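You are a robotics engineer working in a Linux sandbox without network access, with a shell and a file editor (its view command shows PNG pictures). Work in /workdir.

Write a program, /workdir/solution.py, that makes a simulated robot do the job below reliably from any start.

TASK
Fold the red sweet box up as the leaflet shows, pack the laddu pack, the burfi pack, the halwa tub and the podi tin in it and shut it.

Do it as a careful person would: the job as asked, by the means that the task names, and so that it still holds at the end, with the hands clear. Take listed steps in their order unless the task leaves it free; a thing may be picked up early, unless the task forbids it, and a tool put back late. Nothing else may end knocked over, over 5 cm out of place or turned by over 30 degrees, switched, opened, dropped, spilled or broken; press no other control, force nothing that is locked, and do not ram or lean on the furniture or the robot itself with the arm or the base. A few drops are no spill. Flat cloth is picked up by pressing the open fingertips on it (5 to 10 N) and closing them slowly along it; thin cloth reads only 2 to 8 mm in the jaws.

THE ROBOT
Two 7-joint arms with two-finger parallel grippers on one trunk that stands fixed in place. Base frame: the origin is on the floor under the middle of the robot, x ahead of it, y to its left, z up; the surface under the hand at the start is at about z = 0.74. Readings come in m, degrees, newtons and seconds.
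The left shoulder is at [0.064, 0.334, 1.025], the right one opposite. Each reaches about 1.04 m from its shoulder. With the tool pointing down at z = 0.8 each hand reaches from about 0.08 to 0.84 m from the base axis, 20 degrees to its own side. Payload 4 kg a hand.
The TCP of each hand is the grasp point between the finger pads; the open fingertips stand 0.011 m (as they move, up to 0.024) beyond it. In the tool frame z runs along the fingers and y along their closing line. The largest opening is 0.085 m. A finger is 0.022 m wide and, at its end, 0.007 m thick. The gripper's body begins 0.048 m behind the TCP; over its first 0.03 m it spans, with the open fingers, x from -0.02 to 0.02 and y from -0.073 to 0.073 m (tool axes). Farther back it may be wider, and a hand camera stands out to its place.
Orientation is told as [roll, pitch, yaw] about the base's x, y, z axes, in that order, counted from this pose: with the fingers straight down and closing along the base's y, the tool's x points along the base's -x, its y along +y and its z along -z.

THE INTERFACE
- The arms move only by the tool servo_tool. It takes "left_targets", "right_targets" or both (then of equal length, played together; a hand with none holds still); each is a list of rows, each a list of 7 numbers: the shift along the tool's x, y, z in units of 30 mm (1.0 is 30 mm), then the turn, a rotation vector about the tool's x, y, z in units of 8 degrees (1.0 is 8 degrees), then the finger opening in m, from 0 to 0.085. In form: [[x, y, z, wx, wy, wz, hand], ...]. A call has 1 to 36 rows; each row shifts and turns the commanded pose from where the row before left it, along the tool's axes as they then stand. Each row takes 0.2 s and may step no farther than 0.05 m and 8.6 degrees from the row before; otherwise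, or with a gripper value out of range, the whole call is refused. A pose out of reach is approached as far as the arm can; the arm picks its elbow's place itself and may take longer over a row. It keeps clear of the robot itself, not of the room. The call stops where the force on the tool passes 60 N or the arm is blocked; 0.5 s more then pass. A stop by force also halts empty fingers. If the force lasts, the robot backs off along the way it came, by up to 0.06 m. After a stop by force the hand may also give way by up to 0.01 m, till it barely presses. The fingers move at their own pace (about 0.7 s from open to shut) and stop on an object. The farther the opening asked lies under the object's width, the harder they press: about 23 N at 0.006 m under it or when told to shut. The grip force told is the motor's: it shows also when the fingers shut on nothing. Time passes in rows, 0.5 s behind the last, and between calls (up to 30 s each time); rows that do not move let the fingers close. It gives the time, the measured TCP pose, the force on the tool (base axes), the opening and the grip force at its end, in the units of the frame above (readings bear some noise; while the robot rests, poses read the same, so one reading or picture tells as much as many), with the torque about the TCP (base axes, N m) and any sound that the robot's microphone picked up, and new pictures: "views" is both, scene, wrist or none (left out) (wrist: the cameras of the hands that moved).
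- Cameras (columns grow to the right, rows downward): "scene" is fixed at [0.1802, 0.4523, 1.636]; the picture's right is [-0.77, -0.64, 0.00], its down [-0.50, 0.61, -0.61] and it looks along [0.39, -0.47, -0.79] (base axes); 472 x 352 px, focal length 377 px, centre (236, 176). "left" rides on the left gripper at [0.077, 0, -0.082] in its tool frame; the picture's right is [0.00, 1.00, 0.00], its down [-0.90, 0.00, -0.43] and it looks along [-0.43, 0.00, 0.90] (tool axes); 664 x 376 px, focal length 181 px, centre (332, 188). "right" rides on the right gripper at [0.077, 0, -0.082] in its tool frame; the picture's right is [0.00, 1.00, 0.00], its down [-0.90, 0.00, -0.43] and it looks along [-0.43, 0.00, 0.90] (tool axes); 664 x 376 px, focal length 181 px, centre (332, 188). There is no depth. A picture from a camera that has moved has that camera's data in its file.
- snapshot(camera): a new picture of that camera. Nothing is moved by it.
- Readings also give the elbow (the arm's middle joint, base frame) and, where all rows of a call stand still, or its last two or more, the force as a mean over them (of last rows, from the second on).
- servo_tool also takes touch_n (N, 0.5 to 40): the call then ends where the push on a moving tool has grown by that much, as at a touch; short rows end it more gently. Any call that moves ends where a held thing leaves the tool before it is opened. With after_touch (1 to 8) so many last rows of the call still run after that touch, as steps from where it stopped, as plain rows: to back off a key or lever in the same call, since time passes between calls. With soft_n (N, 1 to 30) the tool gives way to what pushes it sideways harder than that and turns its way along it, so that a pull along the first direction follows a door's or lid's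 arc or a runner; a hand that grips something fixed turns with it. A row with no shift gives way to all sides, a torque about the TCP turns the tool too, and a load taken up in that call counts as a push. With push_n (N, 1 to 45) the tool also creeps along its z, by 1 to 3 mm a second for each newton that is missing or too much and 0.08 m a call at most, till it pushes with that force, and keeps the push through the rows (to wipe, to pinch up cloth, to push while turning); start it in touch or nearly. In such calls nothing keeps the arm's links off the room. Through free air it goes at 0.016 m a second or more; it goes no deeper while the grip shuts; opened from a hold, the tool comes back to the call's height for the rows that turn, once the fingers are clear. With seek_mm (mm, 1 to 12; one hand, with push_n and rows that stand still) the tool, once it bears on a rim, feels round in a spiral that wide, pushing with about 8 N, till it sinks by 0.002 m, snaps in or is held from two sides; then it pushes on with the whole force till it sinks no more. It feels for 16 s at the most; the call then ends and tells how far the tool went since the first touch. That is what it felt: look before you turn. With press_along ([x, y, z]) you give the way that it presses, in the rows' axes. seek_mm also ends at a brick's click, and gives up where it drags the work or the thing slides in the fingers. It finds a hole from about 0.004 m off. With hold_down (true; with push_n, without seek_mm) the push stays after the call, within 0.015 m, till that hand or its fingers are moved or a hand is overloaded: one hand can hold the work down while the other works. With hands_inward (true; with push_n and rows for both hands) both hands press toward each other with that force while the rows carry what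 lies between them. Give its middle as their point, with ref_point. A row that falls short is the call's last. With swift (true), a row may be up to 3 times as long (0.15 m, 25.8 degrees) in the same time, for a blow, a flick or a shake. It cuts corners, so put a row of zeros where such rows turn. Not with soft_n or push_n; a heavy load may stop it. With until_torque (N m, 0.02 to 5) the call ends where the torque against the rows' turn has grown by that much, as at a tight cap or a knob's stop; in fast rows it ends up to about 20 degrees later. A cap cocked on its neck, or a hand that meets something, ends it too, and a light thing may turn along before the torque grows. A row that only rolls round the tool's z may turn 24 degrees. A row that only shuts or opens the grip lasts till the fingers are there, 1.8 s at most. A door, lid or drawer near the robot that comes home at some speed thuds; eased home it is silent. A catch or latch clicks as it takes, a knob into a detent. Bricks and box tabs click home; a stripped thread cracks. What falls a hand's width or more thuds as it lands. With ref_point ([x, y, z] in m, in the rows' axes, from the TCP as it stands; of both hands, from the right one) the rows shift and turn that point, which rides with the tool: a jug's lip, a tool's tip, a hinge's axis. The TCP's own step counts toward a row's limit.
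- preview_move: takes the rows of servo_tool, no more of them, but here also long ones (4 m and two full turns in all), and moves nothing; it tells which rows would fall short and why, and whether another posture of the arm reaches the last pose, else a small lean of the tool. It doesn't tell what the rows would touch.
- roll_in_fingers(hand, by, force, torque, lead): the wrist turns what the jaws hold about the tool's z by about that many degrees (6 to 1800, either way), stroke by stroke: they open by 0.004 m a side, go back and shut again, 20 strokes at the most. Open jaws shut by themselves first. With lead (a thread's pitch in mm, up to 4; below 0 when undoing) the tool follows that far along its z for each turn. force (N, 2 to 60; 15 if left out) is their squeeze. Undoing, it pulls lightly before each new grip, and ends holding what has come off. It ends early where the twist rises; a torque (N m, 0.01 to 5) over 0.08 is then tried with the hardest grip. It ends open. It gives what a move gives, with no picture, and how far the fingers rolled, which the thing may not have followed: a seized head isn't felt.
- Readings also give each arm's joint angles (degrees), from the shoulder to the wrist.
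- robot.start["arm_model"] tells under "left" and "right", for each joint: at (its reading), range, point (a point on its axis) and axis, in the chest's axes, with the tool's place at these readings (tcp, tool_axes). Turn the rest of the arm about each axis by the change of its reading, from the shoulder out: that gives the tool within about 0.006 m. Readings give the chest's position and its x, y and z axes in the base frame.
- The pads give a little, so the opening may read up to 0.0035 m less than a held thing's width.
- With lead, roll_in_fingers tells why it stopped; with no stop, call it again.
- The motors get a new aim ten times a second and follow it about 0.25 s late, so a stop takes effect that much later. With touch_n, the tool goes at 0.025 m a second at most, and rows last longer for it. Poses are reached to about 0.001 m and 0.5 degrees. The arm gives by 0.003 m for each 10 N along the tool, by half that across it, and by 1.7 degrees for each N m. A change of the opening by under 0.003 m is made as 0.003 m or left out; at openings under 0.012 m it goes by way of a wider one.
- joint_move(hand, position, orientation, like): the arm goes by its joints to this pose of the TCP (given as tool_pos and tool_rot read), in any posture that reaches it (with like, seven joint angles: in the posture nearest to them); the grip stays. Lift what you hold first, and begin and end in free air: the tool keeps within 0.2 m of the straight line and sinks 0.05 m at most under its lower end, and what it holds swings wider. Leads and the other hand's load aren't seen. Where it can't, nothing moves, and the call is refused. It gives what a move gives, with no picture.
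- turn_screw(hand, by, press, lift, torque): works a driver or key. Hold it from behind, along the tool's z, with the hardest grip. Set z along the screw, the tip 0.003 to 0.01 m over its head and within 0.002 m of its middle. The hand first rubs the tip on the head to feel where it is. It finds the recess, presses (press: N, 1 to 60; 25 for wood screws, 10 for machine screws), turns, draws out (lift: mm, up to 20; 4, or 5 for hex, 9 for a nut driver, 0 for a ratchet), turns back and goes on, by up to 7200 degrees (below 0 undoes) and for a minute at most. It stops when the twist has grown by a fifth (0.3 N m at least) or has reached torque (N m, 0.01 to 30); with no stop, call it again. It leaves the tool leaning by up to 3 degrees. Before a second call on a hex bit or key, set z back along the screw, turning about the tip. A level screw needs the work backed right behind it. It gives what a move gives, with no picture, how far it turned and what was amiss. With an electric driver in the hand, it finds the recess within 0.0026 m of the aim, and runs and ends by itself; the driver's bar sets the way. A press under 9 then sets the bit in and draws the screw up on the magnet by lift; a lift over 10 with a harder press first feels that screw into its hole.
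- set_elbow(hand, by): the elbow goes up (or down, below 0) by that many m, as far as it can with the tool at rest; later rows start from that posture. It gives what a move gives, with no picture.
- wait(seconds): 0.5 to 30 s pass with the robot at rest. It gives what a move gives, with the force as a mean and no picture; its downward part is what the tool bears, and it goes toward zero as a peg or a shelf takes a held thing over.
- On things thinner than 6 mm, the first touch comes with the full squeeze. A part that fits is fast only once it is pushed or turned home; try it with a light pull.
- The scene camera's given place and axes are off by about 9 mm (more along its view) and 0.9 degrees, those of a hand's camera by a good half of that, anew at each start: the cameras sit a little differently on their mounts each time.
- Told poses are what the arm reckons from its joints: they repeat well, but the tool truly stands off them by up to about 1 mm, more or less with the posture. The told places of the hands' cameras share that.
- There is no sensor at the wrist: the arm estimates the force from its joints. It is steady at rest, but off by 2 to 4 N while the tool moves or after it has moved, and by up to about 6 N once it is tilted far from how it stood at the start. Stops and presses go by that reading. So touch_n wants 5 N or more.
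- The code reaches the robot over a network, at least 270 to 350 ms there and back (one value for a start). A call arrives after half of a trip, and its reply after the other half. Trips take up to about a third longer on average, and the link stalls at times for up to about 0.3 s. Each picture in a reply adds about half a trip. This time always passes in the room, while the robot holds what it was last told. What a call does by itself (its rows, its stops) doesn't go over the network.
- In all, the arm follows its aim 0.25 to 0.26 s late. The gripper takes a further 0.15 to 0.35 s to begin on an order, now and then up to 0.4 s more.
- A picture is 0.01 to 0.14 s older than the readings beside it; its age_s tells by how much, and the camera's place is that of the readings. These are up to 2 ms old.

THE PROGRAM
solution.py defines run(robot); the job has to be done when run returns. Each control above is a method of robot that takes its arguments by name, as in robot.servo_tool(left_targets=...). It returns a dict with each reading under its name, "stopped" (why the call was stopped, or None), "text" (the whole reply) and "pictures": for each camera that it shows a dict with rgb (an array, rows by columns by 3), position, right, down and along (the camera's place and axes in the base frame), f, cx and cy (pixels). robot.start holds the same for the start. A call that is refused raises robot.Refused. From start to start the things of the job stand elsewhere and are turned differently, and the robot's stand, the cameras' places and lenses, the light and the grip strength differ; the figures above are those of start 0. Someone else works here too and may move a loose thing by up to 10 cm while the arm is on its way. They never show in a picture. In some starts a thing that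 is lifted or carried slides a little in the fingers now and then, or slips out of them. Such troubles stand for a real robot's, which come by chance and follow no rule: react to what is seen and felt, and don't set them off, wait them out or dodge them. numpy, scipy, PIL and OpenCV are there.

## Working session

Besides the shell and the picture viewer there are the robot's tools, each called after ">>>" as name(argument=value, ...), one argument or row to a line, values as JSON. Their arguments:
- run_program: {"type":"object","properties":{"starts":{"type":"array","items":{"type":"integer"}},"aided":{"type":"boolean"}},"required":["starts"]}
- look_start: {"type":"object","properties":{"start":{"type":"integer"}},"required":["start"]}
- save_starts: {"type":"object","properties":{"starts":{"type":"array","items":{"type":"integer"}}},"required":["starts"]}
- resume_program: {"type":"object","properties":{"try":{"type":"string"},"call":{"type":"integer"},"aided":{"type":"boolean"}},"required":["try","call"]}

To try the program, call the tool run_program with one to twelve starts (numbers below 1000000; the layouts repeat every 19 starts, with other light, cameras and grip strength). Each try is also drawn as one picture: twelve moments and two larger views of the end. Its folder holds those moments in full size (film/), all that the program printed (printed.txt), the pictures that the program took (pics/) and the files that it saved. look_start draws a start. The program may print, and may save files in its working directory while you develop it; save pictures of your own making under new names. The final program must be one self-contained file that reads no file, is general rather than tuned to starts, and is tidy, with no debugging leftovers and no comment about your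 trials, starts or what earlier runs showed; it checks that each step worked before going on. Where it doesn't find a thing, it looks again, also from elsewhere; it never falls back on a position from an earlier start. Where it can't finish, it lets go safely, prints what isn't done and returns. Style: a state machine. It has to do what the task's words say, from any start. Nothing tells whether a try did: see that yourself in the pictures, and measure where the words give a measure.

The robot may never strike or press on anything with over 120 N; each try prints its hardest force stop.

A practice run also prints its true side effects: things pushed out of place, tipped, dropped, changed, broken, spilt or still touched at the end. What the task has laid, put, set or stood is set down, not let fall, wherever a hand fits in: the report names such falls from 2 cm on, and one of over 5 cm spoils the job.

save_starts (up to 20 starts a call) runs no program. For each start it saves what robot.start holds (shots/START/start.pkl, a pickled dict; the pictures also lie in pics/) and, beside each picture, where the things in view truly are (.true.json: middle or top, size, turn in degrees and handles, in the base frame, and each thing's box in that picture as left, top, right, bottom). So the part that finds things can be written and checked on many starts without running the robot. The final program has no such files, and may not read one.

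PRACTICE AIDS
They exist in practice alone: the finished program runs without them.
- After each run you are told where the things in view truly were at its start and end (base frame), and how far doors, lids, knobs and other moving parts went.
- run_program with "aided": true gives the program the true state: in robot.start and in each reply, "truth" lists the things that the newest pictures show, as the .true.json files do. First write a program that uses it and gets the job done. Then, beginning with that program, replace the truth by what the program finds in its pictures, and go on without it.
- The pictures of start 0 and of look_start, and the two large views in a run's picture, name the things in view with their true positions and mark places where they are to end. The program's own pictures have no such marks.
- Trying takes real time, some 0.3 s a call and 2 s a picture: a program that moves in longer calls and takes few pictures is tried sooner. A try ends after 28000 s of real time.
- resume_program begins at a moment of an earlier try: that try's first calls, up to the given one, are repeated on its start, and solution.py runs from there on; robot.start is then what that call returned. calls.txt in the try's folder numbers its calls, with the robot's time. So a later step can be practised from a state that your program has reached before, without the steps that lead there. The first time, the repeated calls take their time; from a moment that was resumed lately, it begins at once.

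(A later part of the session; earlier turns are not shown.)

```bash
cd /workdir/src; cat core.py model.py
```

```text
import contextlib
import itertools
import math
import re
from collections import Counter, namedtuple
from functools import partial

import cv2
import numpy as np
from scipy.optimize import least_squares
from scipy.spatial.transform import Rotation

X, Y, Z = np.eye(3)
TOOL_DOWN = np.diag([-1.0, 1.0, -1.0])
HANDS = ("left", "right")
SIDE = {"left": 1, "right": -1}
SHOULDER, WRIST_TO_TCP = np.array([62.0, 332.0, 1025.0]), 309.0
OPEN = 85.0
TABLE = 740.0


def vec(*values):
    return np.array(values, float)


def sind(angle):
    return np.sin(np.radians(angle))


def cosd(angle):
    return np.cos(np.radians(angle))


def wrap(angle):
    return (angle + 180.0) % 360.0 - 180.0


def turn(rotvec_deg):
    return Rotation.from_rotvec(np.asarray(rotvec_deg, float), degrees=True).as_matrix()


def tip_reach(opening):
    """How far the fingertips stand beyond the TCP at this opening."""
    link = 57.15
    swing = sind(-5.85) + opening / 2 / link
    return 24.0 - link * (cosd(5.85) - math.sqrt(1 - swing * swing))


def attitude_matrix(attitude):
    """Tool axes for (yaw, lean of the wrist toward +x, lean toward +y), in degrees."""
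    yaw, lean_x, lean_y = attitude
    return turn((-lean_y, lean_x, 0)) @ turn(Z * yaw) @ TOOL_DOWN


def matrix_attitude(axes):
    up = -axes[:, 2]
    side = math.hypot(up[0], up[1])
    lean = up[:2] * math.degrees(math.atan2(side, up[2])) / max(side, 1e-9)
    flat = turn((-lean[1], lean[0], 0)).T @ axes @ TOOL_DOWN
    return vec(math.degrees(math.atan2(flat[1, 0], flat[0, 0])), *lean)


def arc(centre, out, radius, angle):
    """The point at this angle above the level direction out, as seen from the centre."""
    return vec(*centre) + radius * vec(out[0] * cosd(angle), out[1] * cosd(angle), sind(angle))


class Frame:
    """An upright frame: origin in base mm, yaw in degrees."""

    def __init__(self, x, y, z, yaw):
        self.origin, self.yaw = vec(x, y, z), yaw
        self.axes = turn(Z * yaw)

    def to_base(self, points):
        return np.asarray(points, float) @ self.axes.T + self.origin

    def to_local(self, points):
        return (np.asarray(points, float) - self.origin) @ self.axes

    def attitude(self, attitude):
        return vec(attitude[0] + self.yaw, *(self.axes[:2, :2] @ np.asarray(attitude[1:], float)))

    def way(self, point, attitude=None, opening=None, speed=None, spot=(0, 0)):
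        """The waypoint that puts this spot of the fingertips' plane at a point of the frame."""
        if attitude is None:
            return Way(self.to_base(point), None, opening, speed)
        tip = vec(*point) - attitude_matrix(attitude) @ vec(*spot, 0)
        return Way(self.to_base(tip), self.attitude(attitude), opening, speed)


# A waypoint of the point between the fingertips; None keeps the value before. Speed is in mm a row.
Way = namedtuple("Way", "tip attitude opening speed", defaults=(None,) * 4)
STILL = Way()


def pause(rows):
    return [STILL] * rows


class Setback(Exception):
    """A step has not gone as planned."""


class Chain:
    """The joints of one arm."""

    def __init__(self, start, hand):
        model = start["arm_model"][hand]
        self.side, self.rest = SIDE[hand], vec(*model["at"])
        self.points = 1000 * (np.array(model["point"]) + start["chest position"])
        self.axes = np.array(model["axis"])
        self.place = 1000 * (vec(*model["tcp"]) + start["chest position"])
        self.tool = np.array(model["tool_axes"]).T

    def forward(self, joints):
        place, tool = self.place, self.tool
        for point, axis, angle in zip(self.points[::-1], self.axes[::-1], (joints - self.rest)[::-1]):
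            swing = turn(axis * angle)
            place, tool = swing @ (place - point) + point, swing @ tool
        return place, tool

    def posture(self, place, attitude):
        """The joint angles for this pose of the TCP with the elbow upright."""
        axes = attitude_matrix(attitude)
        wrist = place - axes[:, 2] * WRIST_TO_TCP
        bearing = math.degrees(math.atan2(wrist[1] - self.side * SHOULDER[1], wrist[0] - SHOULDER[0]))

        def misses(free):
            at, tool = self.forward(np.insert(free, 2, 0.0))
            return np.append(at - place, 200 * (tool - axes))

        seed = [-self.side * bearing, 30, 100, 0, 50, self.side * (180 + bearing - attitude[0])]
        bounds = [-180, -30, 0, -360, 0, -720], [180, 126, 180, 360, 180, 720]
        return wrap(np.insert(least_squares(misses, seed, bounds=bounds).x, 2, 0.0))


def comfort(hand, way):
    """How far, in about mm, an arm in this pose is from the ends of its reach and of its wrist's roll."""
    wrist = way.tip - attitude_matrix(way.attitude)[:, 2] * (WRIST_TO_TCP + 20) - SHOULDER * (1, SIDE[hand], 1)
    roll = wrap(180 + math.degrees(math.atan2(wrist[1], wrist[0])) - way.attitude[0])
    return min(np.linalg.norm(wrist) - 270, 700 - np.linalg.norm(wrist), 3 * (160 - abs(roll)), 220 - SIDE[hand] * wrist[1])


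class Arms:
    """Turns waypoints into servo rows and keeps track of each hand's commanded pose."""

    ROW_SHIFT, ROW_TURN, MAX_ROWS = 47.0, 8.3, 36

    def __init__(self, robot):
        self.robot = robot
        self.reading = dict(robot.start)
        self.chains = {hand: Chain(robot.start, hand) for hand in HANDS}
        self.clicks = 0
        self.aim = {}
        for hand in HANDS:
            self.resync(hand, opening=self.gap(hand))

    def note(self, reply):
        self.reading.update(reply)
        self.clicks += reply["text"].count("click")

    def gap(self, hand):
        return min(OPEN, max(0.0, 1000 * self.reading[hand + "_opening"]))

    def pose(self, hand):
        axes = Rotation.from_euler("xyz", self.reading[hand + "_tool_rot"], degrees=True).as_matrix()
        return 1000 * vec(*self.reading[hand + "_tool_pos"]), axes @ TOOL_DOWN

    def tip(self, hand, spot=(0, 0)):
        """Where this spot of the fingertips' plane is."""
        place, axes = self.pose(hand)
        return place + axes @ vec(*spot, tip_reach(self.gap(hand)))

    def resync(self, hand, opening=None):
        """Takes the measured pose as the commanded one."""
        place, axes = self.pose(hand)
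        opening = self.aim[hand].opening if opening is None else opening
        self.aim[hand] = Way(place + axes[:, 2] * tip_reach(opening), matrix_attitude(axes), opening)

    def _steps(self, old, path):
        """Cuts a path into waypoints, one for each row."""
        steps = []
        for way in path:
            new = Way(*(a if b is None else np.asarray(b, float) for a, b in zip(old[:3], way)))
            new = new._replace(attitude=old.attitude + wrap(new.attitude - old.attitude))
            shift, swing = np.linalg.norm(new.tip - old.tip), np.linalg.norm(new.attitude - old.attitude)
            grow = abs(tip_reach(new.opening) - tip_reach(old.opening))
            count = math.ceil(max(1, shift / (way.speed or self.ROW_SHIFT), swing / self.ROW_TURN,
                                  (shift + grow + 0.42 * swing) / self.ROW_SHIFT))
            steps += [Way(*(a + (b - a) * i / count for a, b in zip(old[:3], new))) for i in range(1, count + 1)]
            old = new
        return steps

    @staticmethod
    def _rows(start, steps):
        rows = []
        for old, new in zip([start] + steps, steps):
            axes, new_axes = attitude_matrix(old.attitude), attitude_matrix(new.attitude)
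            shift = new.tip - new_axes[:, 2] * tip_reach(new.opening) - old.tip + axes[:, 2] * tip_reach(old.opening)
            swing = Rotation.from_matrix(axes.T @ new_axes).as_rotvec(degrees=True)
            opening = min(OPEN, max(0.0, float(new.opening)))
            rows.append([*map(float, axes.T @ shift / 30), *map(float, swing / 8), opening / 1000])
        return rows

    def go(self, hand, *path, laden=False, **options):
        """Plays a path and tells whether a touch ended it. Any other mishap is a setback."""
        steps = self._steps(self.aim[hand], path)
        while steps:
            part = steps[:self.MAX_ROWS]
            self.note(self.robot.servo_tool(**{hand + "_targets": self._rows(self.aim[hand], part)}, **options))
            stopped, text = self.reading["stopped"], self.reading["text"]
            row = re.search(r"stopped in row (\d+)", text)
            played = min(int(row[1]), len(part)) if row else len(part)
            wanted = self.aim[hand] = part[played - 1]
            steps = steps[played:]
            if stopped or "out of reach" in text or "push_n" in options:
                self.resync(hand)
                steps = self._steps(self.aim[hand], steps)
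            if stopped and "as much as was asked" in text:
                return True
            if stopped and (laden or "left the tool" not in text):
                raise Setback(f"the {hand} hand was stopped: {stopped}")
            if "out of reach" in text and np.linalg.norm(self.aim[hand].tip - wanted.tip) > 12:
                raise Setback(f"the {hand} hand cannot reach")
        return False

    def reach(self, hand, *path):
        """Follows a path that ends in free air, and corrects the hand's pose there."""
        goal = self._steps(self.aim[hand], path)[-1]
        self.go(hand, *path)
        self._correct(hand, goal)

    def _correct(self, hand, goal):
        for _ in range(3):
            aimed = self.aim[hand]
            self.resync(hand)
            if (np.linalg.norm(self.aim[hand].tip - goal.tip) < 1.3 and abs(aimed.opening - goal.opening) < 0.1
                    and np.linalg.norm(wrap(self.aim[hand].attitude - goal.attitude)) < 1.0):
                self.aim[hand] = aimed
                return
            self.go(hand, goal, STILL)

    def travel(self, hand, way):
        """Goes by the joints to a pose in free air, where the elbow then stands upright."""
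        axes = attitude_matrix(way.attitude)
        place = way.tip - axes[:, 2] * tip_reach(way.opening)
        posture, now = self.chains[hand].posture(place, way.attitude), self.reading[hand + "_joint angles"]
        if np.abs(posture - now).max() > 12:
            angles = Rotation.from_matrix(axes @ TOOL_DOWN).as_euler("xyz", degrees=True)
            try:
                self.note(self.robot.joint_move(hand=hand, position=(place / 1000).tolist(), orientation=angles.tolist(),
                                                like=posture.tolist()))
            except self.robot.Refused:
                halfway = matrix_attitude(self.chains[hand].forward((posture + now) / 2)[1])
                self.go(hand, Way((self.aim[hand].tip + way.tip) / 2, halfway), way, STILL)
            self.resync(hand)
            if self.reading["stopped"]:
                raise Setback(f"the {hand} arm was stopped: {self.reading['stopped']}")
        self._correct(hand, way)

    def shift(self, hand, offset, speed=None):
        """The waypoint that lies this far from the hand's commanded pose."""
        return Way(self.aim[hand].tip + offset, speed=speed)

    def feel(self, hand, goal, within, newtons, **options):
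        """Moves toward a waypoint and tells whether the fingers met something.

        The force is only an estimate, so a touch that is not within this distance of the waypoint is tried again, harder.
        """
        for force in (newtons, newtons + 2, newtons + 4):
            if not self.go(hand, goal, touch_n=force, **options):
                return False
            if np.linalg.norm(self.aim[hand].tip - goal.tip) < within:
                break
        return True

    def press(self, hand, newtons, *path, **options):
        """Presses straight down with this force, along the path."""
        down = attitude_matrix(self.aim[hand].attitude).T @ -Z
        self.go(hand, *path, push_n=newtons, press_along=list(map(float, down)), **options)

    def grip(self, hand, opening):
        """Sets the jaws and gives the gap that they then have."""
        self.go(hand, Way(opening=opening), *pause(4))
        return self.gap(hand)

    def wait(self, seconds):
        self.note(self.robot.wait(seconds=seconds))


# ---------------------------------------------------------------- the box
# Box frame: origin under the middle of the base, u toward the lid, v to the left. All sizes in mm.
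# The pale cut edge on top of the front wall hides a lip of red on either face.
CARD, LIP = 2.8, 2.0
# A panel's outline in the flat blank, the panel that it hangs on, a point of their crease and the way out from it.
Panel = namedtuple("Panel", "outline parent crease out")


def _panels():
    def whole(half):
        return [*half, *((u, -v) for u, v in half[::-1])]

    panels = {
        "base": Panel(whole([(-59, 98.5), (59, 98.5)]), None, None, None),
        "front": Panel(whole([(-59, 95.5), (-114, 95.5), (-114, 11.5), (-106, 7.5), (-102.5, 0)]), "base", (-59, 0), (-1, 0)),
        "back": Panel(whole([(59, 95.5), (114, 95.5)]), "base", (59, 0), (1, 0)),
        "lid": Panel(whole([(114, 87), (228, 87)]), "back", (114, 0), (1, 0)),
        "tuck": Panel(whole([(228, 82.5), (256, 82.5), (269, 77.5), (276.5, 66)]), "lid", (228, 0), (1, 0)),
    }
    for hand, side in SIDE.items():
        def add(name, outline, parent, crease):
            panels[f"{hand} {name}"] = Panel([(u, side * v) for u, v in outline], parent, (0, side * crease), (0, side))

        ear = [(62, 95), (111.5, 95), (109.5, 124), (96.5, 149), (67, 149), (62, 144)]
        add("front ear", [(-u, v) for u, v in ear], "front", 95)
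        add("back ear", ear, "back", 95)
        add("outer", [(-60, 98.5), (60, 98.5), (60, 153.5), (-60, 153.5)], "base", 98.5)
        add("top", [(-56, 153.5), (56, 153.5), (56, 160), (-56, 160)], f"{hand} outer", 153.5)
        add("inner", [(-56, 160), (56, 160), (53, 212), (-53, 212)], f"{hand} top", 160)
        add("wing", [(116, 87), (222, 87), (205.5, 133), (168, 133), (146, 123), (124, 106)], "lid", 87)
    return panels


PANELS = _panels()
LATCHED = {"front ear": 90.0, "back ear": 90.0, "outer": 90.0, "top": 92.0, "inner": 88.0}
TUCK_AT_REST = 66.0


def placements(angles):
    """For each panel the rotation and shift that take a point of the flat blank to its folded place."""
    placed = {}
    for name, panel in PANELS.items():
        if panel.parent is None:
            placed[name] = np.eye(3), np.zeros(3)
            continue
        fold = turn(np.cross(vec(*panel.out, 0), Z) * angles.get(name, 0.0))
        crease = vec(*panel.crease, CARD / 2)
        axes, shift = placed[panel.parent]
        placed[name] = axes @ fold, axes @ (crease - fold @ crease) + shift
    return placed
```

```bash
cd /workdir/src; cat sight.py
```

```text
# ---------------------------------------------------------------- seeing
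def gripper_hulls(place, axes, opening):
    """Convex sets of points that enclose a gripper."""
    def block(half_x, ys, height):
        return [(x, y, tip_reach(opening) - height) for x in (-half_x, half_x) for y in ys]

    half, hulls = opening / 2, []
    for side in (1, -1):
        knuckle = block(22, (side * (half - 3), side * (half + 36)), 38)
        hulls.append(block(13, (side * (half - 2), side * (half + 10)), -3) + knuckle)
        hulls.append(knuckle + block(22, (0, side * 76), 80 - half) + block(22, (0, side * 70), 100))
    hulls.append(block(44, (-44, 44), 92) + block(44, (-44, 44), 330))
    return [np.array(hull) @ axes.T + place for hull in hulls]


class Camera:
    """A hand's camera. Its mount is how far it is off its told pose: shift (mm) and turn (degrees) in its own axes."""

    def __init__(self):
        self.mount = np.zeros(6)


class View:
    """A picture, with its colours sorted and the grippers masked out."""

    NEAR = 15.0

    def __init__(self, picture, camera, hulls=()):
        self.camera, self.rgb = camera, picture["rgb"].astype(np.float32)
        self.told_place = 1000 * np.array(picture["position"], float)
        self.told_axes = np.array([picture["right"], picture["down"], picture["along"]], float)
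        self.focal, self.centre = picture["f"], vec(picture["cx"], picture["cy"]) - 0.5
        self.settle()
        red, green, blue = self.rgb.transpose(2, 0, 1)
        self.light = red + green + blue
        self.redness = (red - 2 * green + blue) / (self.light + 30)
        self.warmth = (red - blue) / (self.light + 30)
        self.clear = self.cover(hulls, convex=True) == 0
        self.wood = self.clear & (self.warmth > 0.13) & (abs(self.redness) < 0.1) & (self.light > 90)
        pale = (self.redness < 0.11) & (self.light > 300)
        self.card = self.clear * np.select([self.redness > 0.2, self.wood, pale], [1.0, -1.0, -0.3]).astype(np.float32)

    def settle(self):
        """Takes up the camera's mount."""
        self.place = self.told_place + self.camera.mount[:3] @ self.told_axes
        self.axes = turn(self.camera.mount[3:]) @ self.told_axes

    def depth(self, points):
        return (points - self.place) @ self.axes[2]

    def project(self, points):
        seen = (points - self.place) @ self.axes.T
        return self.centre + self.focal * seen[..., :2] / np.maximum(seen[..., 2:], 1.0)

    def land(self, pixels, height):
        """Where the rays through these pixels meet the level plane at this height."""
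        rays = np.insert((np.asarray(pixels, float) - self.centre) / self.focal, 2, 1.0, axis=-1) @ self.axes
        return self.place + rays * (height - self.place[2]) / np.minimum(rays[..., 2:], -1e-3)

    @staticmethod
    def sample(layer, pixels):
        """The layer's values at a table of pixels; zero outside the picture."""
        pixels = np.clip(pixels, -9, 9999).astype(np.float32)
        return cv2.remap(layer.astype(np.float32, copy=False), pixels[..., 0], pixels[..., 1], cv2.INTER_LINEAR)

    def cover(self, shapes, convex=False):
        """The mask of the pixels that these polygons, or convex sets of points, cover."""
        mask = np.zeros(self.light.shape, np.uint8)
        for points in shapes:
            ahead = self.depth(points) - self.NEAR
            if (ahead <= 0).all():
                continue
            if (ahead <= 0).any():
                pairs = (itertools.combinations(range(len(points)), 2) if convex
                         else ((i, (i + 1) % len(points)) for i in range(len(points))))
                kept = [points[ahead > 0]] if convex else []
                for i, j in pairs:
                    if ahead[i] > 0 and not convex:
                        kept.append(points[i])
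                    if (ahead[i] > 0) != (ahead[j] > 0):
                        kept.append(points[i] + (points[j] - points[i]) * ahead[i] / (ahead[i] - ahead[j]))
                points = np.vstack(kept)
            corners = np.round(self.project(points) * 8).astype(np.int32)
            cv2.fillPoly(mask, [cv2.convexHull(corners) if convex else corners], 1, shift=3)
        return mask


def _rim(outline, spacing=5.0):
    """Points along a panel's outline, and the way out of the panel at each."""
    corners = np.array(outline, float)
    edges = np.roll(corners, -1, axis=0) - corners
    sense = np.sign((corners[:, 0] * edges[:, 1] - corners[:, 1] * edges[:, 0]).sum())
    points, ways = [], []
    for corner, edge in zip(corners, edges):
        length = np.linalg.norm(edge)
        count = int(length / spacing) or int(length > 1)
        points += [(*(corner + edge * (i + 0.5) / count), 0) for i in range(count)]
        ways += [vec(edge[1], -edge[0], 0) * sense / length for _ in range(count)]
    return np.array(points), np.array(ways)


RIMS = {name: _rim(panel.outline) for name, panel in PANELS.items()}


class Box:
    """What is known of the box: its place on the table and how far each crease is bent."""

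    POSE = ("x", "y", "yaw")

    def __init__(self, **values):
        self.values = {**dict.fromkeys((*self.POSE, *PANELS), 0.0), **values}

    def __getitem__(self, name):
        return self.values[name]

    def but(self, values):
        return Box(**{**self.values, **values})

    @property
    def frame(self):
        return Frame(self["x"], self["y"], TABLE, self["yaw"])

    def latched(self, hand):
        return self[f"{hand} outer"] > 78 and self[f"{hand} top"] > 70

    def locked(self):
        """The angles that are not fitted: those that the latched side walls keep, and the bent tuck flap's, which hardly shows."""
        angles = {f"{hand} {part}": angle for hand in HANDS if self.latched(hand) for part, angle in LATCHED.items()}
        if self["tuck"] > 50:
            angles["tuck"] = TUCK_AT_REST if self["lid"] < 75 else 89.0
        return {**angles, "front": 89.0, "back": 90.0} if all(map(self.latched, HANDS)) else angles

    def holds(self, point):
        return (np.abs(self.frame.to_local(point)[:2]) < (50, 80)).all()

    def placed(self):
        frame = self.frame
        return {name: (frame.axes @ axes, frame.to_base(shift)) for name, (axes, shift) in placements(self.values).items()}

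    @staticmethod
    def _face(view, axes, shift, lip=0.0):
        """The offset in the flat blank of a panel's face that looks toward the camera."""
        return Z * (CARD + lip if (view.place - shift) @ axes[:, 2] > CARD / 2 else -lip)

    def mask(self, view, placed):
        return view.cover((np.insert(np.array(PANELS[name].outline, float), 2, 0, axis=1)
                           + self._face(view, axes, shift)) @ axes.T + shift for name, (axes, shift) in placed.items())

    def agreement(self, views):
        """How much more card than table the box covers in the views."""
        placed = self.placed()
        return sum(cv2.sumElems(view.card * self.mask(view, placed))[0] for view in views)

    def likeliest(self, views, guesses):
        """The box with that one of the sets of values which suits the views best."""
        return max((self.but(guess) for guess in ({}, *guesses)), key=lambda box: box.agreement(views))

    def trace_ear(self, views, name):
        """An ear's angle, from the pale line that its cut top edge draws on the red card; 0 if it still sticks out."""
        corners = np.insert(np.array(PANELS[name].outline[1:3], float), 2, CARD / 2, axis=1)
        edge, scores = np.linspace(*corners, 16)[4:], {}
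        for angle, wall in itertools.product(np.arange(20.0, 100), (-3, -1.5, 0, 1.5, 3)):
            parent = PANELS[name].parent
            axes, shift = self.but({name: angle, parent: self[parent] + wall}).placed()[name]
            scores[angle, wall] = 0
            for view in views:
                line = view.project(edge @ axes.T + shift)
                across = (line[-1] - line[0])[::-1] * (1, -1) / np.linalg.norm(line[-1] - line[0])
                band = line + across * vec(-4, 0, 4)[:, None, None]
                before, on, after = view.sample(view.redness, band)
                scores[angle, wall] += np.mean((np.minimum(before, after) - on).clip(0) * view.sample(view.clear, band)[1])
        best = max(scores, key=scores.get)
        traced, flat = (self.but({name: angle}).agreement(views) for angle in (best[0], 0.0))
        return float(best[0]) if scores[best] > 0.08 and traced > flat else 0.0

    def search(self, views, shift, swing):
        """The box at the place, up to this shift and turn away, where it lies best on the card in the views."""
        points = np.vstack([(RIMS[name][0][::3] - depth * RIMS[name][1][::3]) @ axes.T + offset
                            for name, (axes, offset) in placements(self.values).items() for depth in (3, 20)])
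        layers = [cv2.GaussianBlur(view.card, (0, 0), 3) for view in views]

        def candidates(box, shift, step, swing, swing_step):
            grid = np.arange(-shift, shift + 1, step)
            places = vec(box["x"], box["y"], TABLE) + [(x, y, 0) for x in grid for y in grid]
            boxes = []
            for yaw in box["yaw"] + np.arange(-swing, swing + 1, swing_step):
                spots = places[:, None] + points @ turn(Z * yaw).T
                score = sum(view.sample(layer, view.project(spots)).sum(axis=1) for view, layer in zip(views, layers))
                boxes.append(box.but(dict(zip(self.POSE, (*places[score.argmax(), :2], wrap(yaw))))))
            return sorted(boxes, key=lambda box: -box.agreement(views))

        return max((candidates(box, 16, 4, 7.5, 2.5)[0] for box in candidates(self, shift, 20, swing, 10)[:6]),
                   key=lambda box: box.agreement(views))

    def edges(self, view, reach):
        """Looks, up to so many pixels to each side of the box's outline, for where the card ends.

        Returns for each point of the outline its panel, its place in the flat blank, the normal in the picture,
        and the pixel of the edge; that is not a number where there is none.
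        """
        placed = self.placed()
        names = np.concatenate([[i] * len(RIMS[name][0]) for i, name in enumerate(PANELS)])
        flat = [RIMS[name][0] + self._face(view, *placed[name], LIP * (name == "front")) for name in PANELS]
        points, outs, alongs = (np.vstack([(spots + step(RIMS[name][1])) @ placed[name][0].T + placed[name][1]
                                           for name, spots in zip(PANELS, flat)])
                                for step in (np.zeros_like, np.array, lambda way: np.cross(Z, way)))
        pixels = view.project(points)
        normals = (view.project(alongs) - pixels)[:, ::-1] * (1, -1)
        normals /= np.linalg.norm(normals, axis=1, keepdims=True) + 1e-9
        normals *= np.sign(((view.project(outs) - pixels) * normals).sum(axis=1, keepdims=True))
        offsets = np.arange(-reach - 2, reach + 2.1, 0.5)
        lines = pixels[:, None] + normals[:, None] * offsets[:, None]
        axes, shift = placed["front"]
        lip = view.cover([np.array([(-114, 99, -LIP), (-114, 99, CARD + LIP), (-114, -99, CARD + LIP), (-114, -99, -LIP)]) @ axes.T + shift])
        covered = view.sample(self.mask(view, placed) > lip * (self["front"] > 50), pixels[:, None] + normals[:, None] * vec(-3, -1.5, 2, 3.5)[:, None])
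        keep = ((view.depth(points) > 2 * view.NEAR) & (view.sample(view.clear, lines).min(axis=1) > 0.99)
                & (covered[:, :2].min(axis=1) > 0.5) & (covered[:, 2:].max(axis=1) < 0.5))
        profile = view.sample(view.redness, lines)
        fall = profile[:, :-4] - profile[:, 4:]
        ends = (profile[:, :-4] > 0.18) & (profile[:, 4:] < 0.18)
        peak = np.argmax((fall * ends / (1 + (offsets[2:-2] / reach) ** 2))[:, 2:-2], axis=1) + 2
        rows = np.arange(len(peak))[:, None]
        around = profile[rows, peak[:, None] + np.arange(-2, 7)]
        inside, outside = around[:, :2].mean(axis=1), around[:, -2:].mean(axis=1)
        width = np.clip((around - outside[:, None]) / np.maximum(inside - outside, 1e-3)[:, None], 0, 1).sum(axis=1)
        found = pixels + normals * (offsets[peak - 2] + (width - 0.5) / 2)[:, None]
        found[(inside - outside < 0.13) | ~ends[rows[:, 0], peak]] = np.nan
        return names[keep], np.vstack(flat)[keep], normals[keep], found[keep]

    def misses(self, views, edges):
        """How many pixels the outline lies off the edges that were found; pixels count less from close by."""
        axes, shifts = map(np.array, zip(*self.placed().values()))
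        misses = []
        for view, (names, flat, normals, found) in zip(views, edges):
            points = np.einsum("nij,nj->ni", axes[names], flat) + shifts[names]
            misses.append(((view.project(points) - found) * normals).sum(axis=1) * np.minimum(1, view.depth(points) / 220))
        return np.concatenate(misses)

    def fit(self, views, creases=(), cameras=()):
        """Fits the pose, these creases and these cameras' mounts. Returns the box and which points of its outline fit."""
        free = [*self.POSE, *creases]
        prior = np.concatenate([[self[name] for name in free], np.zeros(6 * len(cameras))])
        spread = vec(50, 50, 20, *[6] * len(creases), *[4, 4, 8, 0.5, 0.5, 0.5] * len(cameras))

        def adopt(numbers):
            for camera, mount in zip(cameras, numbers[len(free):].reshape(-1, 6)):
                camera.mount = mount
            for view in views if cameras else ():
                view.settle()
            return self.but(dict(zip(free, map(float, numbers))))

        def residuals(numbers):
            misses = np.nan_to_num(adopt(numbers).misses(views, edges))
            return np.append(misses * weights, (numbers - prior) / spread)

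        numbers = np.concatenate([prior[:len(free)], *(camera.mount for camera in cameras)])
        for reach in (9, 6, 4, 3, 3):
            edges = [adopt(numbers).edges(view, reach) for view in views]
            for _ in range(2):
                weights = 1 / np.sqrt(1 + (np.nan_to_num(adopt(numbers).misses(views, edges)) * 4 / reach) ** 2)
                now = residuals(numbers)
                slopes = np.array([residuals(numbers + step) - now for step in np.eye(len(numbers)) * 0.01]).T / 0.01
                numbers = numbers - np.linalg.lstsq(slopes, now, rcond=None)[0]
        box = adopt(numbers)
        return box, np.abs(box.misses(views, [box.edges(view, 3) for view in views])) < 1.2


# Sizes, hue and saturation ranges, the seat in the box, and how deep and with what lean the fingers take it.
Sweet = namedtuple("Sweet", "name length width height hue saturation seat depth lean")
TRAY, TRAY_RADIUS = 8.0, 120.0
SWEETS = (
    Sweet("laddu pack", 64, 40, 20, (34, 62), (0.42, 1.1), (-22.5, 39), 9, -6),
    Sweet("burfi pack", 64, 40, 20, (-35, 11), (0.15, 0.46), (-22.5, -39), 9, -6),
    Sweet("halwa tub", 48, 48, 21, (13, 34), (0.42, 1.1), (26.5, 30), 14, -20),
    Sweet("podi tin", 48, 48, 21, (88, 165), (0.18, 1.1), (26.5, -30), 14, -20),
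)


def level_grid(centre, reach, cell, height):
    steps = np.arange(-reach, reach + 1, cell)
    return np.insert(np.stack(np.meshgrid(steps, steps, indexing="ij"), axis=-1) + centre[:2], 2, height, axis=-1).astype(float)


def sweet_colour(view, sweet):
    """The patches of a view that have this sweet's colour, labels filled in.

    Orange must be stronger or purer than the wood, and the blends along the edges of other things do not count.
    """
    hue, saturation, value = cv2.cvtColor(view.rgb / 255, cv2.COLOR_RGB2HSV).transpose(2, 0, 1)
    hue, chroma = wrap(hue), saturation * value

    def tinted(kind):
        (first, last), (low, high) = kind.hue, kind.saturation
        mask = view.clear & (value > 0.2) & (first < hue) & (hue < last) & (low < saturation) & (saturation < high)
        if view.wood.any() and first < np.median(hue[view.wood]) < last:
            mask &= chroma / np.percentile(chroma[view.wood], 80) + 1.5 * (saturation - np.percentile(saturation[view.wood], 80)) > 1.27
        return mask.astype(np.uint8)

    own = tinted(sweet)
    for other in SWEETS:
        if other is not sweet:
            own[cv2.dilate(cv2.erode(tinted(other), np.ones((3, 3))), np.ones((7, 7))) > 0] = 0
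    around = np.zeros_like(own)
    for patch in map(cv2.convexHull, cv2.findContours(own, cv2.RETR_EXTERNAL, cv2.CHAIN_APPROX_SIMPLE)[0]):
        left, top, width, height = cv2.boundingRect(patch)
        if max(width, height) < 150 and own[top:top + height, left:left + width].sum() > 0.2 * cv2.contourArea(patch):
            cv2.fillConvexPoly(around, patch, 1)
    return (own | around & (saturation < 0.35) & ~view.wood).astype(np.float32)


def sweet_rim(sweet):
    """Points round a sweet's outline."""
    if sweet.length == sweet.width:
        return np.array([(cosd(angle), sind(angle), 0) for angle in range(0, 360, 15)]) * sweet.width / 2
    return _rim(np.array([(1, 1), (-1, 1), (-1, -1), (1, -1)]) * (sweet.length, sweet.width) / 2, 2.0)[0]


def floor_under(views, frame, sweet):
    """The height that a sweet stands on, told by what lies around it: the tray, the table or the box's card."""
    ring = frame.to_base([[((sweet.length / 2 + 12) * cosd(angle), (sweet.width / 2 + 12) * sind(angle), 0)
                           for angle in range(0, 360, 10)]])
    votes = sum(vec(*(view.sample(layer, view.project(ring)).sum()
                      for layer in (view.clear & ~view.wood & (view.card < 0), view.wood, view.card > 0))) for view in views)
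    return TABLE + (TRAY, 0, CARD)[votes.argmax()]


def find_sweet(views, sweet, around, reach):
    """The frame under a sweet that stands within reach of this place, or None."""
    colours = [sweet_colour(view, sweet) for view in views]
    cells = level_grid(around, reach + 60, 2, around[2] + sweet.height)
    seen = sum(view.sample(view.clear, view.project(cells)) for view in views)
    chart = sum(view.sample(colour, view.project(cells)) for view, colour in zip(views, colours)) / np.maximum(seen, 1)
    contrast = cv2.blur(chart, (29, 29)) - cv2.blur(chart, (57, 57)) * 1.5
    contrast[np.abs(cells - around)[..., :2].max(axis=-1) > reach] = -1
    guess = cells.reshape(-1, 3)[contrast.argmax()]
    round_one = sweet.length == sweet.width
    body = np.vstack([sweet_rim(sweet) + Z * height for height in (0, sweet.height)])

    def covered(numbers, floor, grow=1.0):
        points = Frame(*numbers[:2], floor, numbers[2]).to_base(body * (grow, grow, 1))
        masks = [view.cover([points], convex=True) for view in views]
        return vec(sum(cv2.sumElems(mask * colour)[0] for mask, colour in zip(masks, colours)), sum(map(cv2.countNonZero, masks)))

    def filled(numbers, floor):
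        inside, area = covered(numbers, floor)
        return inside - 0.3 * area

    def settle(numbers, floor, steps, axes):
        for step, axis in itertools.product(steps, np.eye(3)[:axes]):
            numbers = max((numbers + axis * step * k for k in (0, -1, 1)), key=lambda trial: filled(trial, floor))
        return numbers

    numbers = max((settle(vec(*guess[:2], yaw), around[2], (8, 8, 4, 2), 2) for yaw in range(0, 1 if round_one else 180, 20)),
                  key=lambda trial: filled(trial, around[2]))
    floor = floor_under(views, Frame(*numbers[:2], around[2], numbers[2]), sweet)
    numbers = settle(numbers, floor, (4, 4, 2, 2, 1, 1, 0.5), 2 if round_one else 3)
    (inside, area), (nearby, _) = covered(numbers, floor), covered(numbers, floor, 1.4)
    return Frame(*numbers[:2], floor, numbers[2]) if inside > 0.25 * area + 20 and inside > 0.75 * nearby else None


def largest_part(mask):
    _, parts, stats, _ = cv2.connectedComponentsWithStats(mask.astype(np.uint8), connectivity=4)
    return parts == 1 + stats[1:, cv2.CC_STAT_AREA].argmax()


class Layout:
    """The free part of the table: between its front edge, the leaflet behind and the tray on the right."""

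    CELL = 5

    def __init__(self, views, box, sweets):
        self.cells = level_grid(vec(450, 0), 600, self.CELL, TABLE)
        free = np.zeros(self.cells.shape[:2], np.uint8)
        for view in views:
            ground = view.wood | view.clear & (box.mask(view, box.placed()) > 0)
            free |= (view.sample(ground, view.project(self.cells)) > 0.5) & (view.depth(self.cells) > 100)
        for operation in (cv2.MORPH_OPEN, cv2.MORPH_CLOSE):
            free = cv2.morphologyEx(free, operation, np.ones((3, 3)))
        free = largest_part(free)
        xs, ys = self.cells[:, 0, 0], self.cells[0, :, 1]
        self.edge = np.median(xs[free[:, (0 < ys) & (ys < 300)].argmax(axis=0)])
        # The sweets stand on the diagonals of the square tray.
        first, second = max(itertools.combinations((frame.origin for frame in sweets), 2), key=lambda pair: math.dist(*pair))
        centre = (first + second) / 2
        self.tray = centre[1] + TRAY_RADIUS * np.abs(first - second).max() / math.dist(first, second)
        blocked = self.cells[largest_part(~free & (self.cells[..., 0] > self.edge + 380))]
        self.behind = blocked[np.linalg.norm(blocked - centre, axis=1) > TRAY_RADIUS + 15]

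    def limit(self, low, high):
        """How far ahead the table is free between these two y."""
        return self.behind[(low < self.behind[:, 1]) & (self.behind[:, 1] < high), 0].min(initial=850)
```

```bash
cd /workdir/src; sed -n 1,400p job.py
```

```text
# ---------------------------------------------------------------- the job
ALOFT = 240.0
OTHER = {"left": "right", "right": "left"}
# A step of the leaflet: what it is called, its act, whether it is done, where the box must lie for it,
# the angles that its creases may show after it, and whether it may wait for the others when it keeps failing.
Step = namedtuple("Step", "name act done site guesses may_wait", defaults=((), False))


def combinations(ranges):
    return [dict(zip(ranges, map(float, values))) for values in itertools.product(*ranges.values())]


def finger_extent(attitude, normal):
    """How far the closed fingertips extend along a normal."""
    return np.abs(normal @ attitude_matrix(attitude))[:2] @ (11, 8)


class Job:
    """A state machine: the first step that the pictures do not show done is the next, with the box at its site."""

    TRIES, MOVES = 6, 20

    def __init__(self, robot):
        self.robot, self.arms = robot, Arms(robot)
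        self.cameras = {hand: Camera() for hand in HANDS}
        self.box = Box(x=430.0, y=150.0)
        self.sites = {}
        self.layout = None
        self.sweets = {}
        self.laid, self.packed = set(), set()
        self.clicks_before = {}
        self.steps = self.plan()

    def plan(self):
        def bent(least):
            return lambda: all(self.box[name] >= angle for name, angle in least.items())

        def ears(hand):
            return Step(f"fold the {hand} ears in", partial(self.fold_ears, hand),
                        lambda: not self.open_ears(hand), "open")

        def side(hand, site):
            shapes = [(0, 0, 0), (0, 4, 16), (20, 10, 30), (45, 12, 60), (55, 35, 75), (70, 55, 90), (90, 93, 87)]
            names = [f"{hand} {part}" for part in ("outer", "top", "inner")]
            return Step(f"roll the {hand} wall over and latch it", partial(self.fold_side, hand),
                        lambda: self.box.latched(hand) and self.has_clicked(hand), site,
                        [dict(zip(names, shape)) for shape in shapes])

        def wing(hand):
            return Step(f"fold the {hand} wing in", partial(self.fold_wing, hand), bent({f"{hand} wing": 85}),
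                        "near", combinations({f"{hand} wing": range(0, 130, 6)}))

        back = combinations({"back": range(0, 100, 8), "lid": range(-18, 70, 8)})
        return [
            Step("raise the lid", self.raise_lid, bent({"lid": 20}), "first", combinations({"lid": range(0, 70, 5)})),
            Step("start the front crease", self.start_front, bent({"front": 15}), "first",
                 combinations({"front": range(0, 50, 12), "back": (0, 10, 20), "lid": range(5, 70, 10)})),
            Step("lift the back wall", self.lift_back, bent({"back": 22}), "first", back),
            Step("stand the back wall up", self.crease_back, bent({"back": 68}), "back", back),
            Step("stand the front wall up", self.fold_front, bent({"front": 68}), "open",
                 combinations({"front": range(0, 110, 6)})),
            ears("right"), ears("left"), side("right", "open"), side("left", "far"), wing("right"), wing("left"),
            Step("fold the tuck flap", self.fold_tuck, bent({"tuck": 50}), "near"),
            *(Step(f"pack the {sweet.name}", partial(self.pack, sweet), lambda sweet=sweet: sweet in self.packed, "near",
                   may_wait=True) for sweet in SWEETS),
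            Step("shut the lid", self.shut, bent({"lid": 83}), "near",
                 combinations({"lid": (-14, 0, 15, 30, 45, 60, 70, 80, 91), "tuck": (TUCK_AT_REST, 89)})),
        ]

    def run(self):
        left, tries, moves = list(self.steps), Counter(), Counter()
        try:
            self.survey()
            while left:
                step = left[0]
                if step.done():
                    left.pop(0)
                elif tries[step.name] >= self.TRIES or moves[step.name] >= self.MOVES:
                    raise Setback(f"could not {step.name}")
                elif self.misplaced(self.sites[step.site], slack=max(0, moves[step.name] - 6)):
                    moves[step.name] += 1
                    self.attempt("move the box", partial(self.move_box, self.sites[step.site]), [])
                else:
                    tries[step.name] += 1
                    self.attempt(step.name, step.act, step.guesses)
                    if step.may_wait and tries[step.name] > 1:
                        left.insert(-1, left.pop(0))
            print("The box is folded, packed and shut.")
        except (Setback, self.robot.Refused) as trouble:
            self.let_go()
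            print(f"Giving up: {trouble}. Not done: {', '.join(step.name for step in left)}.")

    def attempt(self, name, act, guesses):
        """Tries an act, clears the hands and looks at what has come of it."""
        try:
            act()
        except (Setback, self.robot.Refused) as trouble:
            print(f"Setback in '{name}': {trouble}.")
        self.let_go()
        self.inspect(guesses)

    # ------------------------------------------------------------ looking
    def views(self, hands=HANDS):
        arms = self.arms
        hulls = [hull for hand in HANDS for hull in gripper_hulls(*arms.pose(hand), arms.gap(hand))]
        return [View(self.robot.snapshot(camera=hand)["pictures"][hand], self.cameras[hand], hulls) for hand in hands]

    def views_around(self, x=440.0):
        """Pictures of the whole work place from three sides."""
        views = []
        for left, right in (((20, -10, 0), (90, 0, -10)), ((170, 10, 0), (200, 10, 0)), ((270, 0, 10), (350, -10, 0))):
            self.arms.travel("left", Way(vec(x, 230, TABLE + 270), vec(*left), 0.0))
            self.arms.travel("right", Way(vec(x, -110, TABLE + 270), vec(*right), 0.0))
            views += self.views()
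        return views

    def survey(self):
        """Finds the blank, the sweets and the free table, and calibrates the hands' cameras on the blank."""
        for x in (440.0, 390.0, 490.0):
            views = self.views_around(x)
            box = self.box.search(views, 260, 180)
            for _ in range(2):
                box, fits = box.fit(views, cameras=list(self.cameras.values()))
            found = {sweet: find_sweet(views, sweet, vec(460, -220, TABLE + TRAY), 280) for sweet in SWEETS}
            self.sweets = {sweet: frame for sweet, frame in found.items() if frame}
            if fits.sum() > 0.7 * max(len(fits), 60) and len(self.sweets) > 2:
                break
        else:
            raise Setback("the blank or the sweets are not to be seen")
        self.box = box
        self.layout = layout = Layout(views, box, self.sweets.values())
        open_x, open_y = max(460, layout.edge + 145), max(120, layout.tray + 255)
        near_y = max(90, layout.tray + 130)
        far_x = min(465 + 0.5 * near_y, layout.limit(near_y - 130, near_y + 200) - 80)
        first = vec(max(325, layout.edge + 108), max(245, open_y))
        self.sites = {"first": first, "back": np.minimum(first, (max(410, layout.edge + 70), np.inf)), "open": vec(open_x, open_y),
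                      "far": vec(far_x, near_y), "near": vec(440, near_y)}

    def measure(self, views, guesses=None, shift=130):
        """Fits the box to the views, also if it has been moved by up to this shift. Tells whether it was found.

        With guesses, the creases that have been bent and are not locked are fitted too.
        """
        box, locked = self.box, self.box.locked()
        for _ in range(2):
            creases = []
            if guesses is not None:
                box = box.likeliest(views, guesses)
                creases = [name for name in PANELS if "ear" not in name and name not in locked
                           and (box[name] > 0 or box["back"] > 0 and name in ("lid", "tuck"))]
            fitted, fits = box.fit(views, creases)
            if fits.sum() > 0.52 * max(len(fits), 15 if guesses is None else 60):
                self.box = fitted.but(fitted.locked())
                return True
            box = box.search(views, shift, 40)
        return False

    def views_over_box(self):
        """Pictures of the box from behind, if its walls stand, from the left, and last from ahead and above."""
        arms, views, x, y = self.arms, [], self.box["x"], self.box["y"]
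        ahead = Way(vec(min(520, x + 20), min(215, y - 30), TABLE + ALOFT), vec(355, -15, -15), 0.0)
        self.stand_back("left")
        if self.box["front"] > 50:
            arms.travel("right", Way(vec(min(570, x + 110), min(130, y - 105), TABLE + ALOFT), vec(270, -5, -8), 0.0))
            views = self.views(["right"])
            arms.reach("right", ahead)
        arms.travel("right", ahead)
        return views + self.views()

    def inspect(self, guesses):
        """Looks the box over, from elsewhere if it is not found, and once more if it was not where expected."""
        for _ in range(2):
            expected, views = self.box.frame.origin, self.views_over_box()
            if not self.measure(views, guesses) and not self.measure(self.views_around(), guesses, 260):
                raise Setback("the box is not to be seen")
            if np.linalg.norm(self.box.frame.origin - expected) < 50:
                break
        for hand in HANDS:
            if self.box["front"] > 50 and self.box[f"{hand} outer"] < 30:
                self.box = self.box.but({name: self.box.trace_ear(views, name) for name in (f"{hand} front ear", f"{hand} back ear")})
        if self.box.latched("left") and self.box["lid"] < 10:
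            self.count_packed(views[-1:])

    def count_packed(self, views):
        """A sweet is packed if it has been laid in the box and is seen there."""
        inside = {sweet: frame for sweet in SWEETS
                  if (frame := find_sweet(views, sweet, self.box.frame.to_base(Z * CARD), 70)) and self.box.holds(frame.origin)}
        self.sweets.update(inside)
        self.packed = self.laid & set(inside)

    def check_unmoved(self):
        """Where its outline fits poorly, the box is taken to lie at the place that suits the pictures best."""
        before, views = self.box, self.views()
        now = self.box if self.measure(views) else before.search(views, 130, 40).fit(views)[0]
        if np.linalg.norm(now.frame.to_base(Y * 100) - before.frame.to_base(Y * 100)) > 8:
            raise Setback("the box has been moved")

    # ------------------------------------------------------------ common motions
    def way(self, *args, **options):
        return self.box.frame.way(*args, **options)

    def local(self, hand, spot=(0, 0)):
        return self.box.frame.to_local(self.arms.tip(hand, spot))

    def offset(self, hand, offset, speed=None):
        return self.arms.shift(hand, self.box.frame.axes @ vec(*offset), speed)

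    def withdraw(self, hand, height=ALOFT):
        """Lets go of any card and lifts the hand straight up."""
        arms = self.arms
        if arms.gap(hand) > max(1.5, arms.aim[hand].opening + 1):
            arms.grip(hand, min(OPEN, arms.gap(hand) + 16))
        rise = TABLE + height - arms.aim[hand].tip[2]
        if rise > 30:
            arms.reach(hand, arms.shift(hand, Z * 25, 12), arms.shift(hand, Z * rise))

    def let_go(self):
        for hand in sorted(HANDS, key=lambda hand: -self.arms.tip(hand)[2]):
            for _ in range(2):
                with contextlib.suppress(Setback, self.robot.Refused):
                    self.withdraw(hand)
                    break

    def stand_back(self, hand, beyond=None):
        """Takes a hand up to its own side of the box, or of a further y, from where it overlooks the box."""
        side = SIDE[hand]
        y = side * max(side * self.box["y"], -np.inf if beyond is None else side * beyond) + side * 165
        self.arms.travel(hand, Way(vec(max(430, self.box["x"]), y, TABLE + ALOFT), vec(180 + 90 * side, 0, 3 * side), 0.0))

    def hover(self, hand, point, attitude, opening=0.0, spot=(0, 0)):
        """Comes down from aloft onto a point in free air."""
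        self.arms.travel(hand, self.way((*point[:2], ALOFT), attitude, opening, spot=spot))
        self.arms.reach(hand, self.way(point, attitude, spot=spot))

    def alight(self, hand, point, attitude, opening=0.0):
        """Sets the fingertips down on a point of the box."""
        self.hover(hand, (*point[:2], 75), attitude, opening)
        if not self.arms.feel(hand, self.way(vec(*point) - Z * 12), 21, 7) or self.local(hand)[2] > point[2] + 9:
            raise Setback("the fingers did not come down on the card")

    def hold(self, hand, point, attitude, newtons):
        """Presses on a point of the box to keep it in place while the other hand works."""
        self.alight(hand, point, attitude)
        ease = self.offset(hand, vec(*attitude[1:], 0) * newtons * 0.006 * (point[2] < 10), 2)
        self.arms.press(hand, newtons, *pause(3), ease, *pause(2), hold_down=True)
        self.check_unmoved()

    def hold_base(self, hand):
        side = SIDE[hand]
        self.hold(hand, (-8, side * 45, CARD), (180 + 90 * side, 0, side * 15), 30)

    def stand_at_edge(self, hand, edge, out, attitude, spot):
        """Sets a spot of the fingertips on the table just outside a flat panel's edge. Gives the edge's place at their height."""
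        arms, start = self.arms, vec(*edge, 0) + vec(*out, 0) * 6
        arms.reach(hand, self.way(start + Z * 60, attitude, spot=spot))
        arms.reach(hand, self.way(start + Z * 8, attitude, spot=spot))
        arms.go(hand, self.offset(hand, -Z * 12), touch_n=5)
        start[2] = min(self.local(hand, spot)[2], 0.0) + 0.3
        arms.reach(hand, self.way(start, attitude, spot=spot))
        return vec(*edge, start[2])

    def point_of(self, panel, point, angles=None):
        """Where a point of the flat blank now is in the box's frame, and the normal of its panel."""
        axes, shift = placements({**self.box.values, **(angles or {})})[panel]
        return axes @ vec(*point) + shift, axes[:, 2]

    # ------------------------------------------------------------ moving the box
    def misplaced(self, site, slack):
        return np.linalg.norm(self.box.frame.origin[:2] - site) > 17 + 2 * slack or abs(self.box["yaw"]) > 7 + slack

    def move_box(self, site):
        """One stroke toward the site. A blank that lies askew is first turned where there is room."""
        frame = self.box.frame
        centre = frame.to_base(X * 50)[:2]
        room = vec(min(centre[0], self.layout.limit(centre[1] - 200, centre[1] + 250) - 270),
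                   max(centre[1], self.layout.tray + 270))
        if self.box.latched("right"):
            self.carry(Frame(*site, TABLE, 0))
        elif abs(frame.yaw) > 15 and np.linalg.norm(room - centre) > 25:
            self.slide(room - centre)
        elif abs(frame.yaw) > 15 or abs(frame.yaw) > 7 and np.linalg.norm(site - frame.origin[:2]) < 40:
            self.swivel(np.clip(-frame.yaw, -45, 45))
        else:
            self.slide(site - frame.origin[:2])

    def slide(self, shift):
        """Drags the blank by a fingertip on its base, a little farther than wanted since it slips."""
        def ease(hand, attitude):
            way = self.way(Z * CARD, attitude)
            return min(comfort(hand, way._replace(tip=way.tip + offset + Z * rise)) for offset in (0, stroke) for rise in (0, ALOFT))

        stroke, yaw = vec(*shift, 0) * (1.04 + 5 / np.linalg.norm(shift)), self.box["yaw"]
        across = turn(Z * (-20 - yaw)) @ Y
        hand, point, attitude = max(("right", across * 8, (340 - yaw, *across[:2] * -12)), ("left", 0 * Z, (270 - yaw, 0, 0)),
                                    key=lambda choice: min(ease(choice[0], choice[2]), 20))
        self.stand_back(OTHER[hand], beyond=self.box["y"] + shift[1])
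        self.alight(hand, point + Z * CARD, attitude)
        self.check_unmoved()
        self.arms.press(hand, 12, *pause(3), self.arms.shift(hand, stroke, 15), STILL)
        self.box = self.box.but({"x": self.box["x"] + shift[0], "y": self.box["y"] + shift[1]})

    def swivel(self, angle):
        """Turns the blank about its centre with both open fingertips on a side flap."""
        def turned(by):
            frame = self.box.frame
            return Frame(*frame.to_base(X * 50 - turn(Z * by) @ X * 50), frame.yaw + by)

        def stroke(point, attitude, speed=None):
            return [turned(by).way(point, attitude, speed=speed) for by in np.linspace(0, 1.25 * angle, 8)]

        def ease(hand, point, attitude):
            ways = stroke(point, attitude)
            return min(min(comfort(hand, way), way.tip[0] - self.layout.edge - 30) for way in ways) - abs(attitude[2])

        flap = 186 if self.box["back"] > 10 else 126
        hand, point, attitude = max(((hand, (0, side * flap, CARD), (yaw, 0, lean)) for hand in HANDS for side in (1, -1)
                                     for yaw in (90, 270) for lean in (0, -20, 20)), key=lambda choice: ease(*choice))
        side = SIDE[hand]
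        self.stand_back(OTHER[hand], beyond=side * min(side * way.tip[1] for way in stroke(point, attitude)) - side * 110)
        self.alight(hand, point, attitude, OPEN)
        self.check_unmoved()
        self.arms.press(hand, 12, *pause(3))
        self.arms.press(hand, 12, *stroke((*point[:2], self.arms.aim[hand].tip[2] - TABLE), attitude, 12), STILL)
        self.box = self.box.but(dict(zip(Box.POSE, (*turned(angle).origin[:2], wrap(turned(angle).yaw)))))

    def carry(self, goal):
        """Slides the box by its latched right wall."""
        point, attitude = (-32, -95, 32), (360, -5, 0)
        self.stand_back("left", beyond=goal.origin[1])
        self.hover("right", (*point[:2], 80), attitude, 40.0)
        self.check_unmoved()
        if self.arms.feel("right", self.way(point, attitude), 0, 7) or not 6 < self.arms.grip("right", 0) < 14:
            raise Setback("the wall is not between the fingers")
        self.arms.go("right", goal.way(point, attitude, speed=15), STILL, laden=True)
        self.box = self.box.but(dict(zip(Box.POSE, (*goal.origin[:2], goal.yaw))))

    # ------------------------------------------------------------ the walls
    def hold_for_back(self):
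        self.hold("right", (-42, 0, CARD), (350, 0, -25), 30)

    def raise_lid(self):
        """Lifts the lid by friction on its end, far enough for it to stay off the table."""
        arms, hand, out, attitude, spot = self.arms, "left", (1, 0), (270, 5, 0), (0, OPEN / 2)
        self.hold_for_back()
        edge, _ = self.point_of("tuck", (276.5, 20, 0))
        arms.travel(hand, self.way((200, 20, ALOFT), attitude, OPEN))
        if edge[2] < 8:
            hinge = self.stand_at_edge(hand, edge[:2], out, attitude, spot) - X * 162
            arms.go(hand, *(self.way(arc(hinge, out, 158, angle), attitude, speed=20 if angle else 2, spot=spot)
                            for angle in (0, 1.5, 3, 6, 10, 15, 21, 28, 35, 42, 49, 56)), STILL)
        else:
            self.sweep_lid()
        arms.wait(3)
        arms.go(hand, self.offset(hand, (25, 0, 5)), self.offset(hand, (25, 0, 50)))

    def sweep_lid(self):
        """Pushes the raised lid toward upright with the rear one of the open fingers. Gives the place of its crease."""
        hand, attitude, spot = "left", (270, 0, 0), (0, OPEN / 2)
        (foot, _), (edge, _) = self.point_of("back", (114, 20, CARD / 2)), self.point_of("tuck", (276.5, 20, 0))
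        slope = min(69, math.degrees(math.atan2(edge[2] - foot[2], edge[0] - foot[0])))
        points = [arc(foot, (1, 0), 162.5, angle) - (4, 0, 15) for angle in np.linspace(slope, 70, 7)]
        start = np.maximum(points[0] + X * 18, (0, 0, 2))
        self.arms.reach(hand, self.way(start + Z * 50, attitude, OPEN, spot=spot), self.way(start, attitude, spot=spot))
        self.arms.go(hand, *(self.way(np.maximum(point, (0, 0, 2)), attitude, speed=15, spot=spot) for point in points), STILL)
        return foot

    def take_flap(self):
        self.arms.travel("left", self.way((170, 20, ALOFT), (270, 0, 0), OPEN))
        self.sweep_lid()
        self.arms.grip("left", 0)
        self.check_flap_held("left")

    def check_flap_held(self, hand):
        if not 1.5 < self.arms.gap(hand) < 7:
            raise Setback("the tuck flap is not between the fingers")

    def flap_way(self, base, wall, lid):
        """The hand on the tuck flap, with the base, the back wall and the lid at these slopes."""
        point = vec(-59, 20, CARD / 2)
        for length, slope in ((118, base), (55, wall), (114, lid)):
            point = arc(point, (1, 0), length, slope)
        return self.way(point + Z * 14, speed=12)

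    def start_front(self):
        """Gives the front crease its first bend: the wall is held down, and the base is lifted by the lid."""
        arms = self.arms
        self.hold("right", (-77, 0, CARD), (350, 0, -25), 35)
        self.take_flap()
        arms.go("left", *(self.flap_way(slope, slope + 10, 88) for slope in (15, 30, 42, 54)), STILL, laden=True)
        arms.wait(5)
        arms.go("left", *(self.flap_way(slope, slope + 10, 88) for slope in (42, 30)))
        self.withdraw("right", 70)
        arms.go("left", *(self.way((u, 20, z), speed=12) for u, z in ((140, 175), (178, 120))), Way(opening=OPEN), *pause(3),
                self.way((215, 20, 110), speed=12))

    def lift_back(self):
        """Pulls the back wall off the table by the lid."""
        arms = self.arms
```

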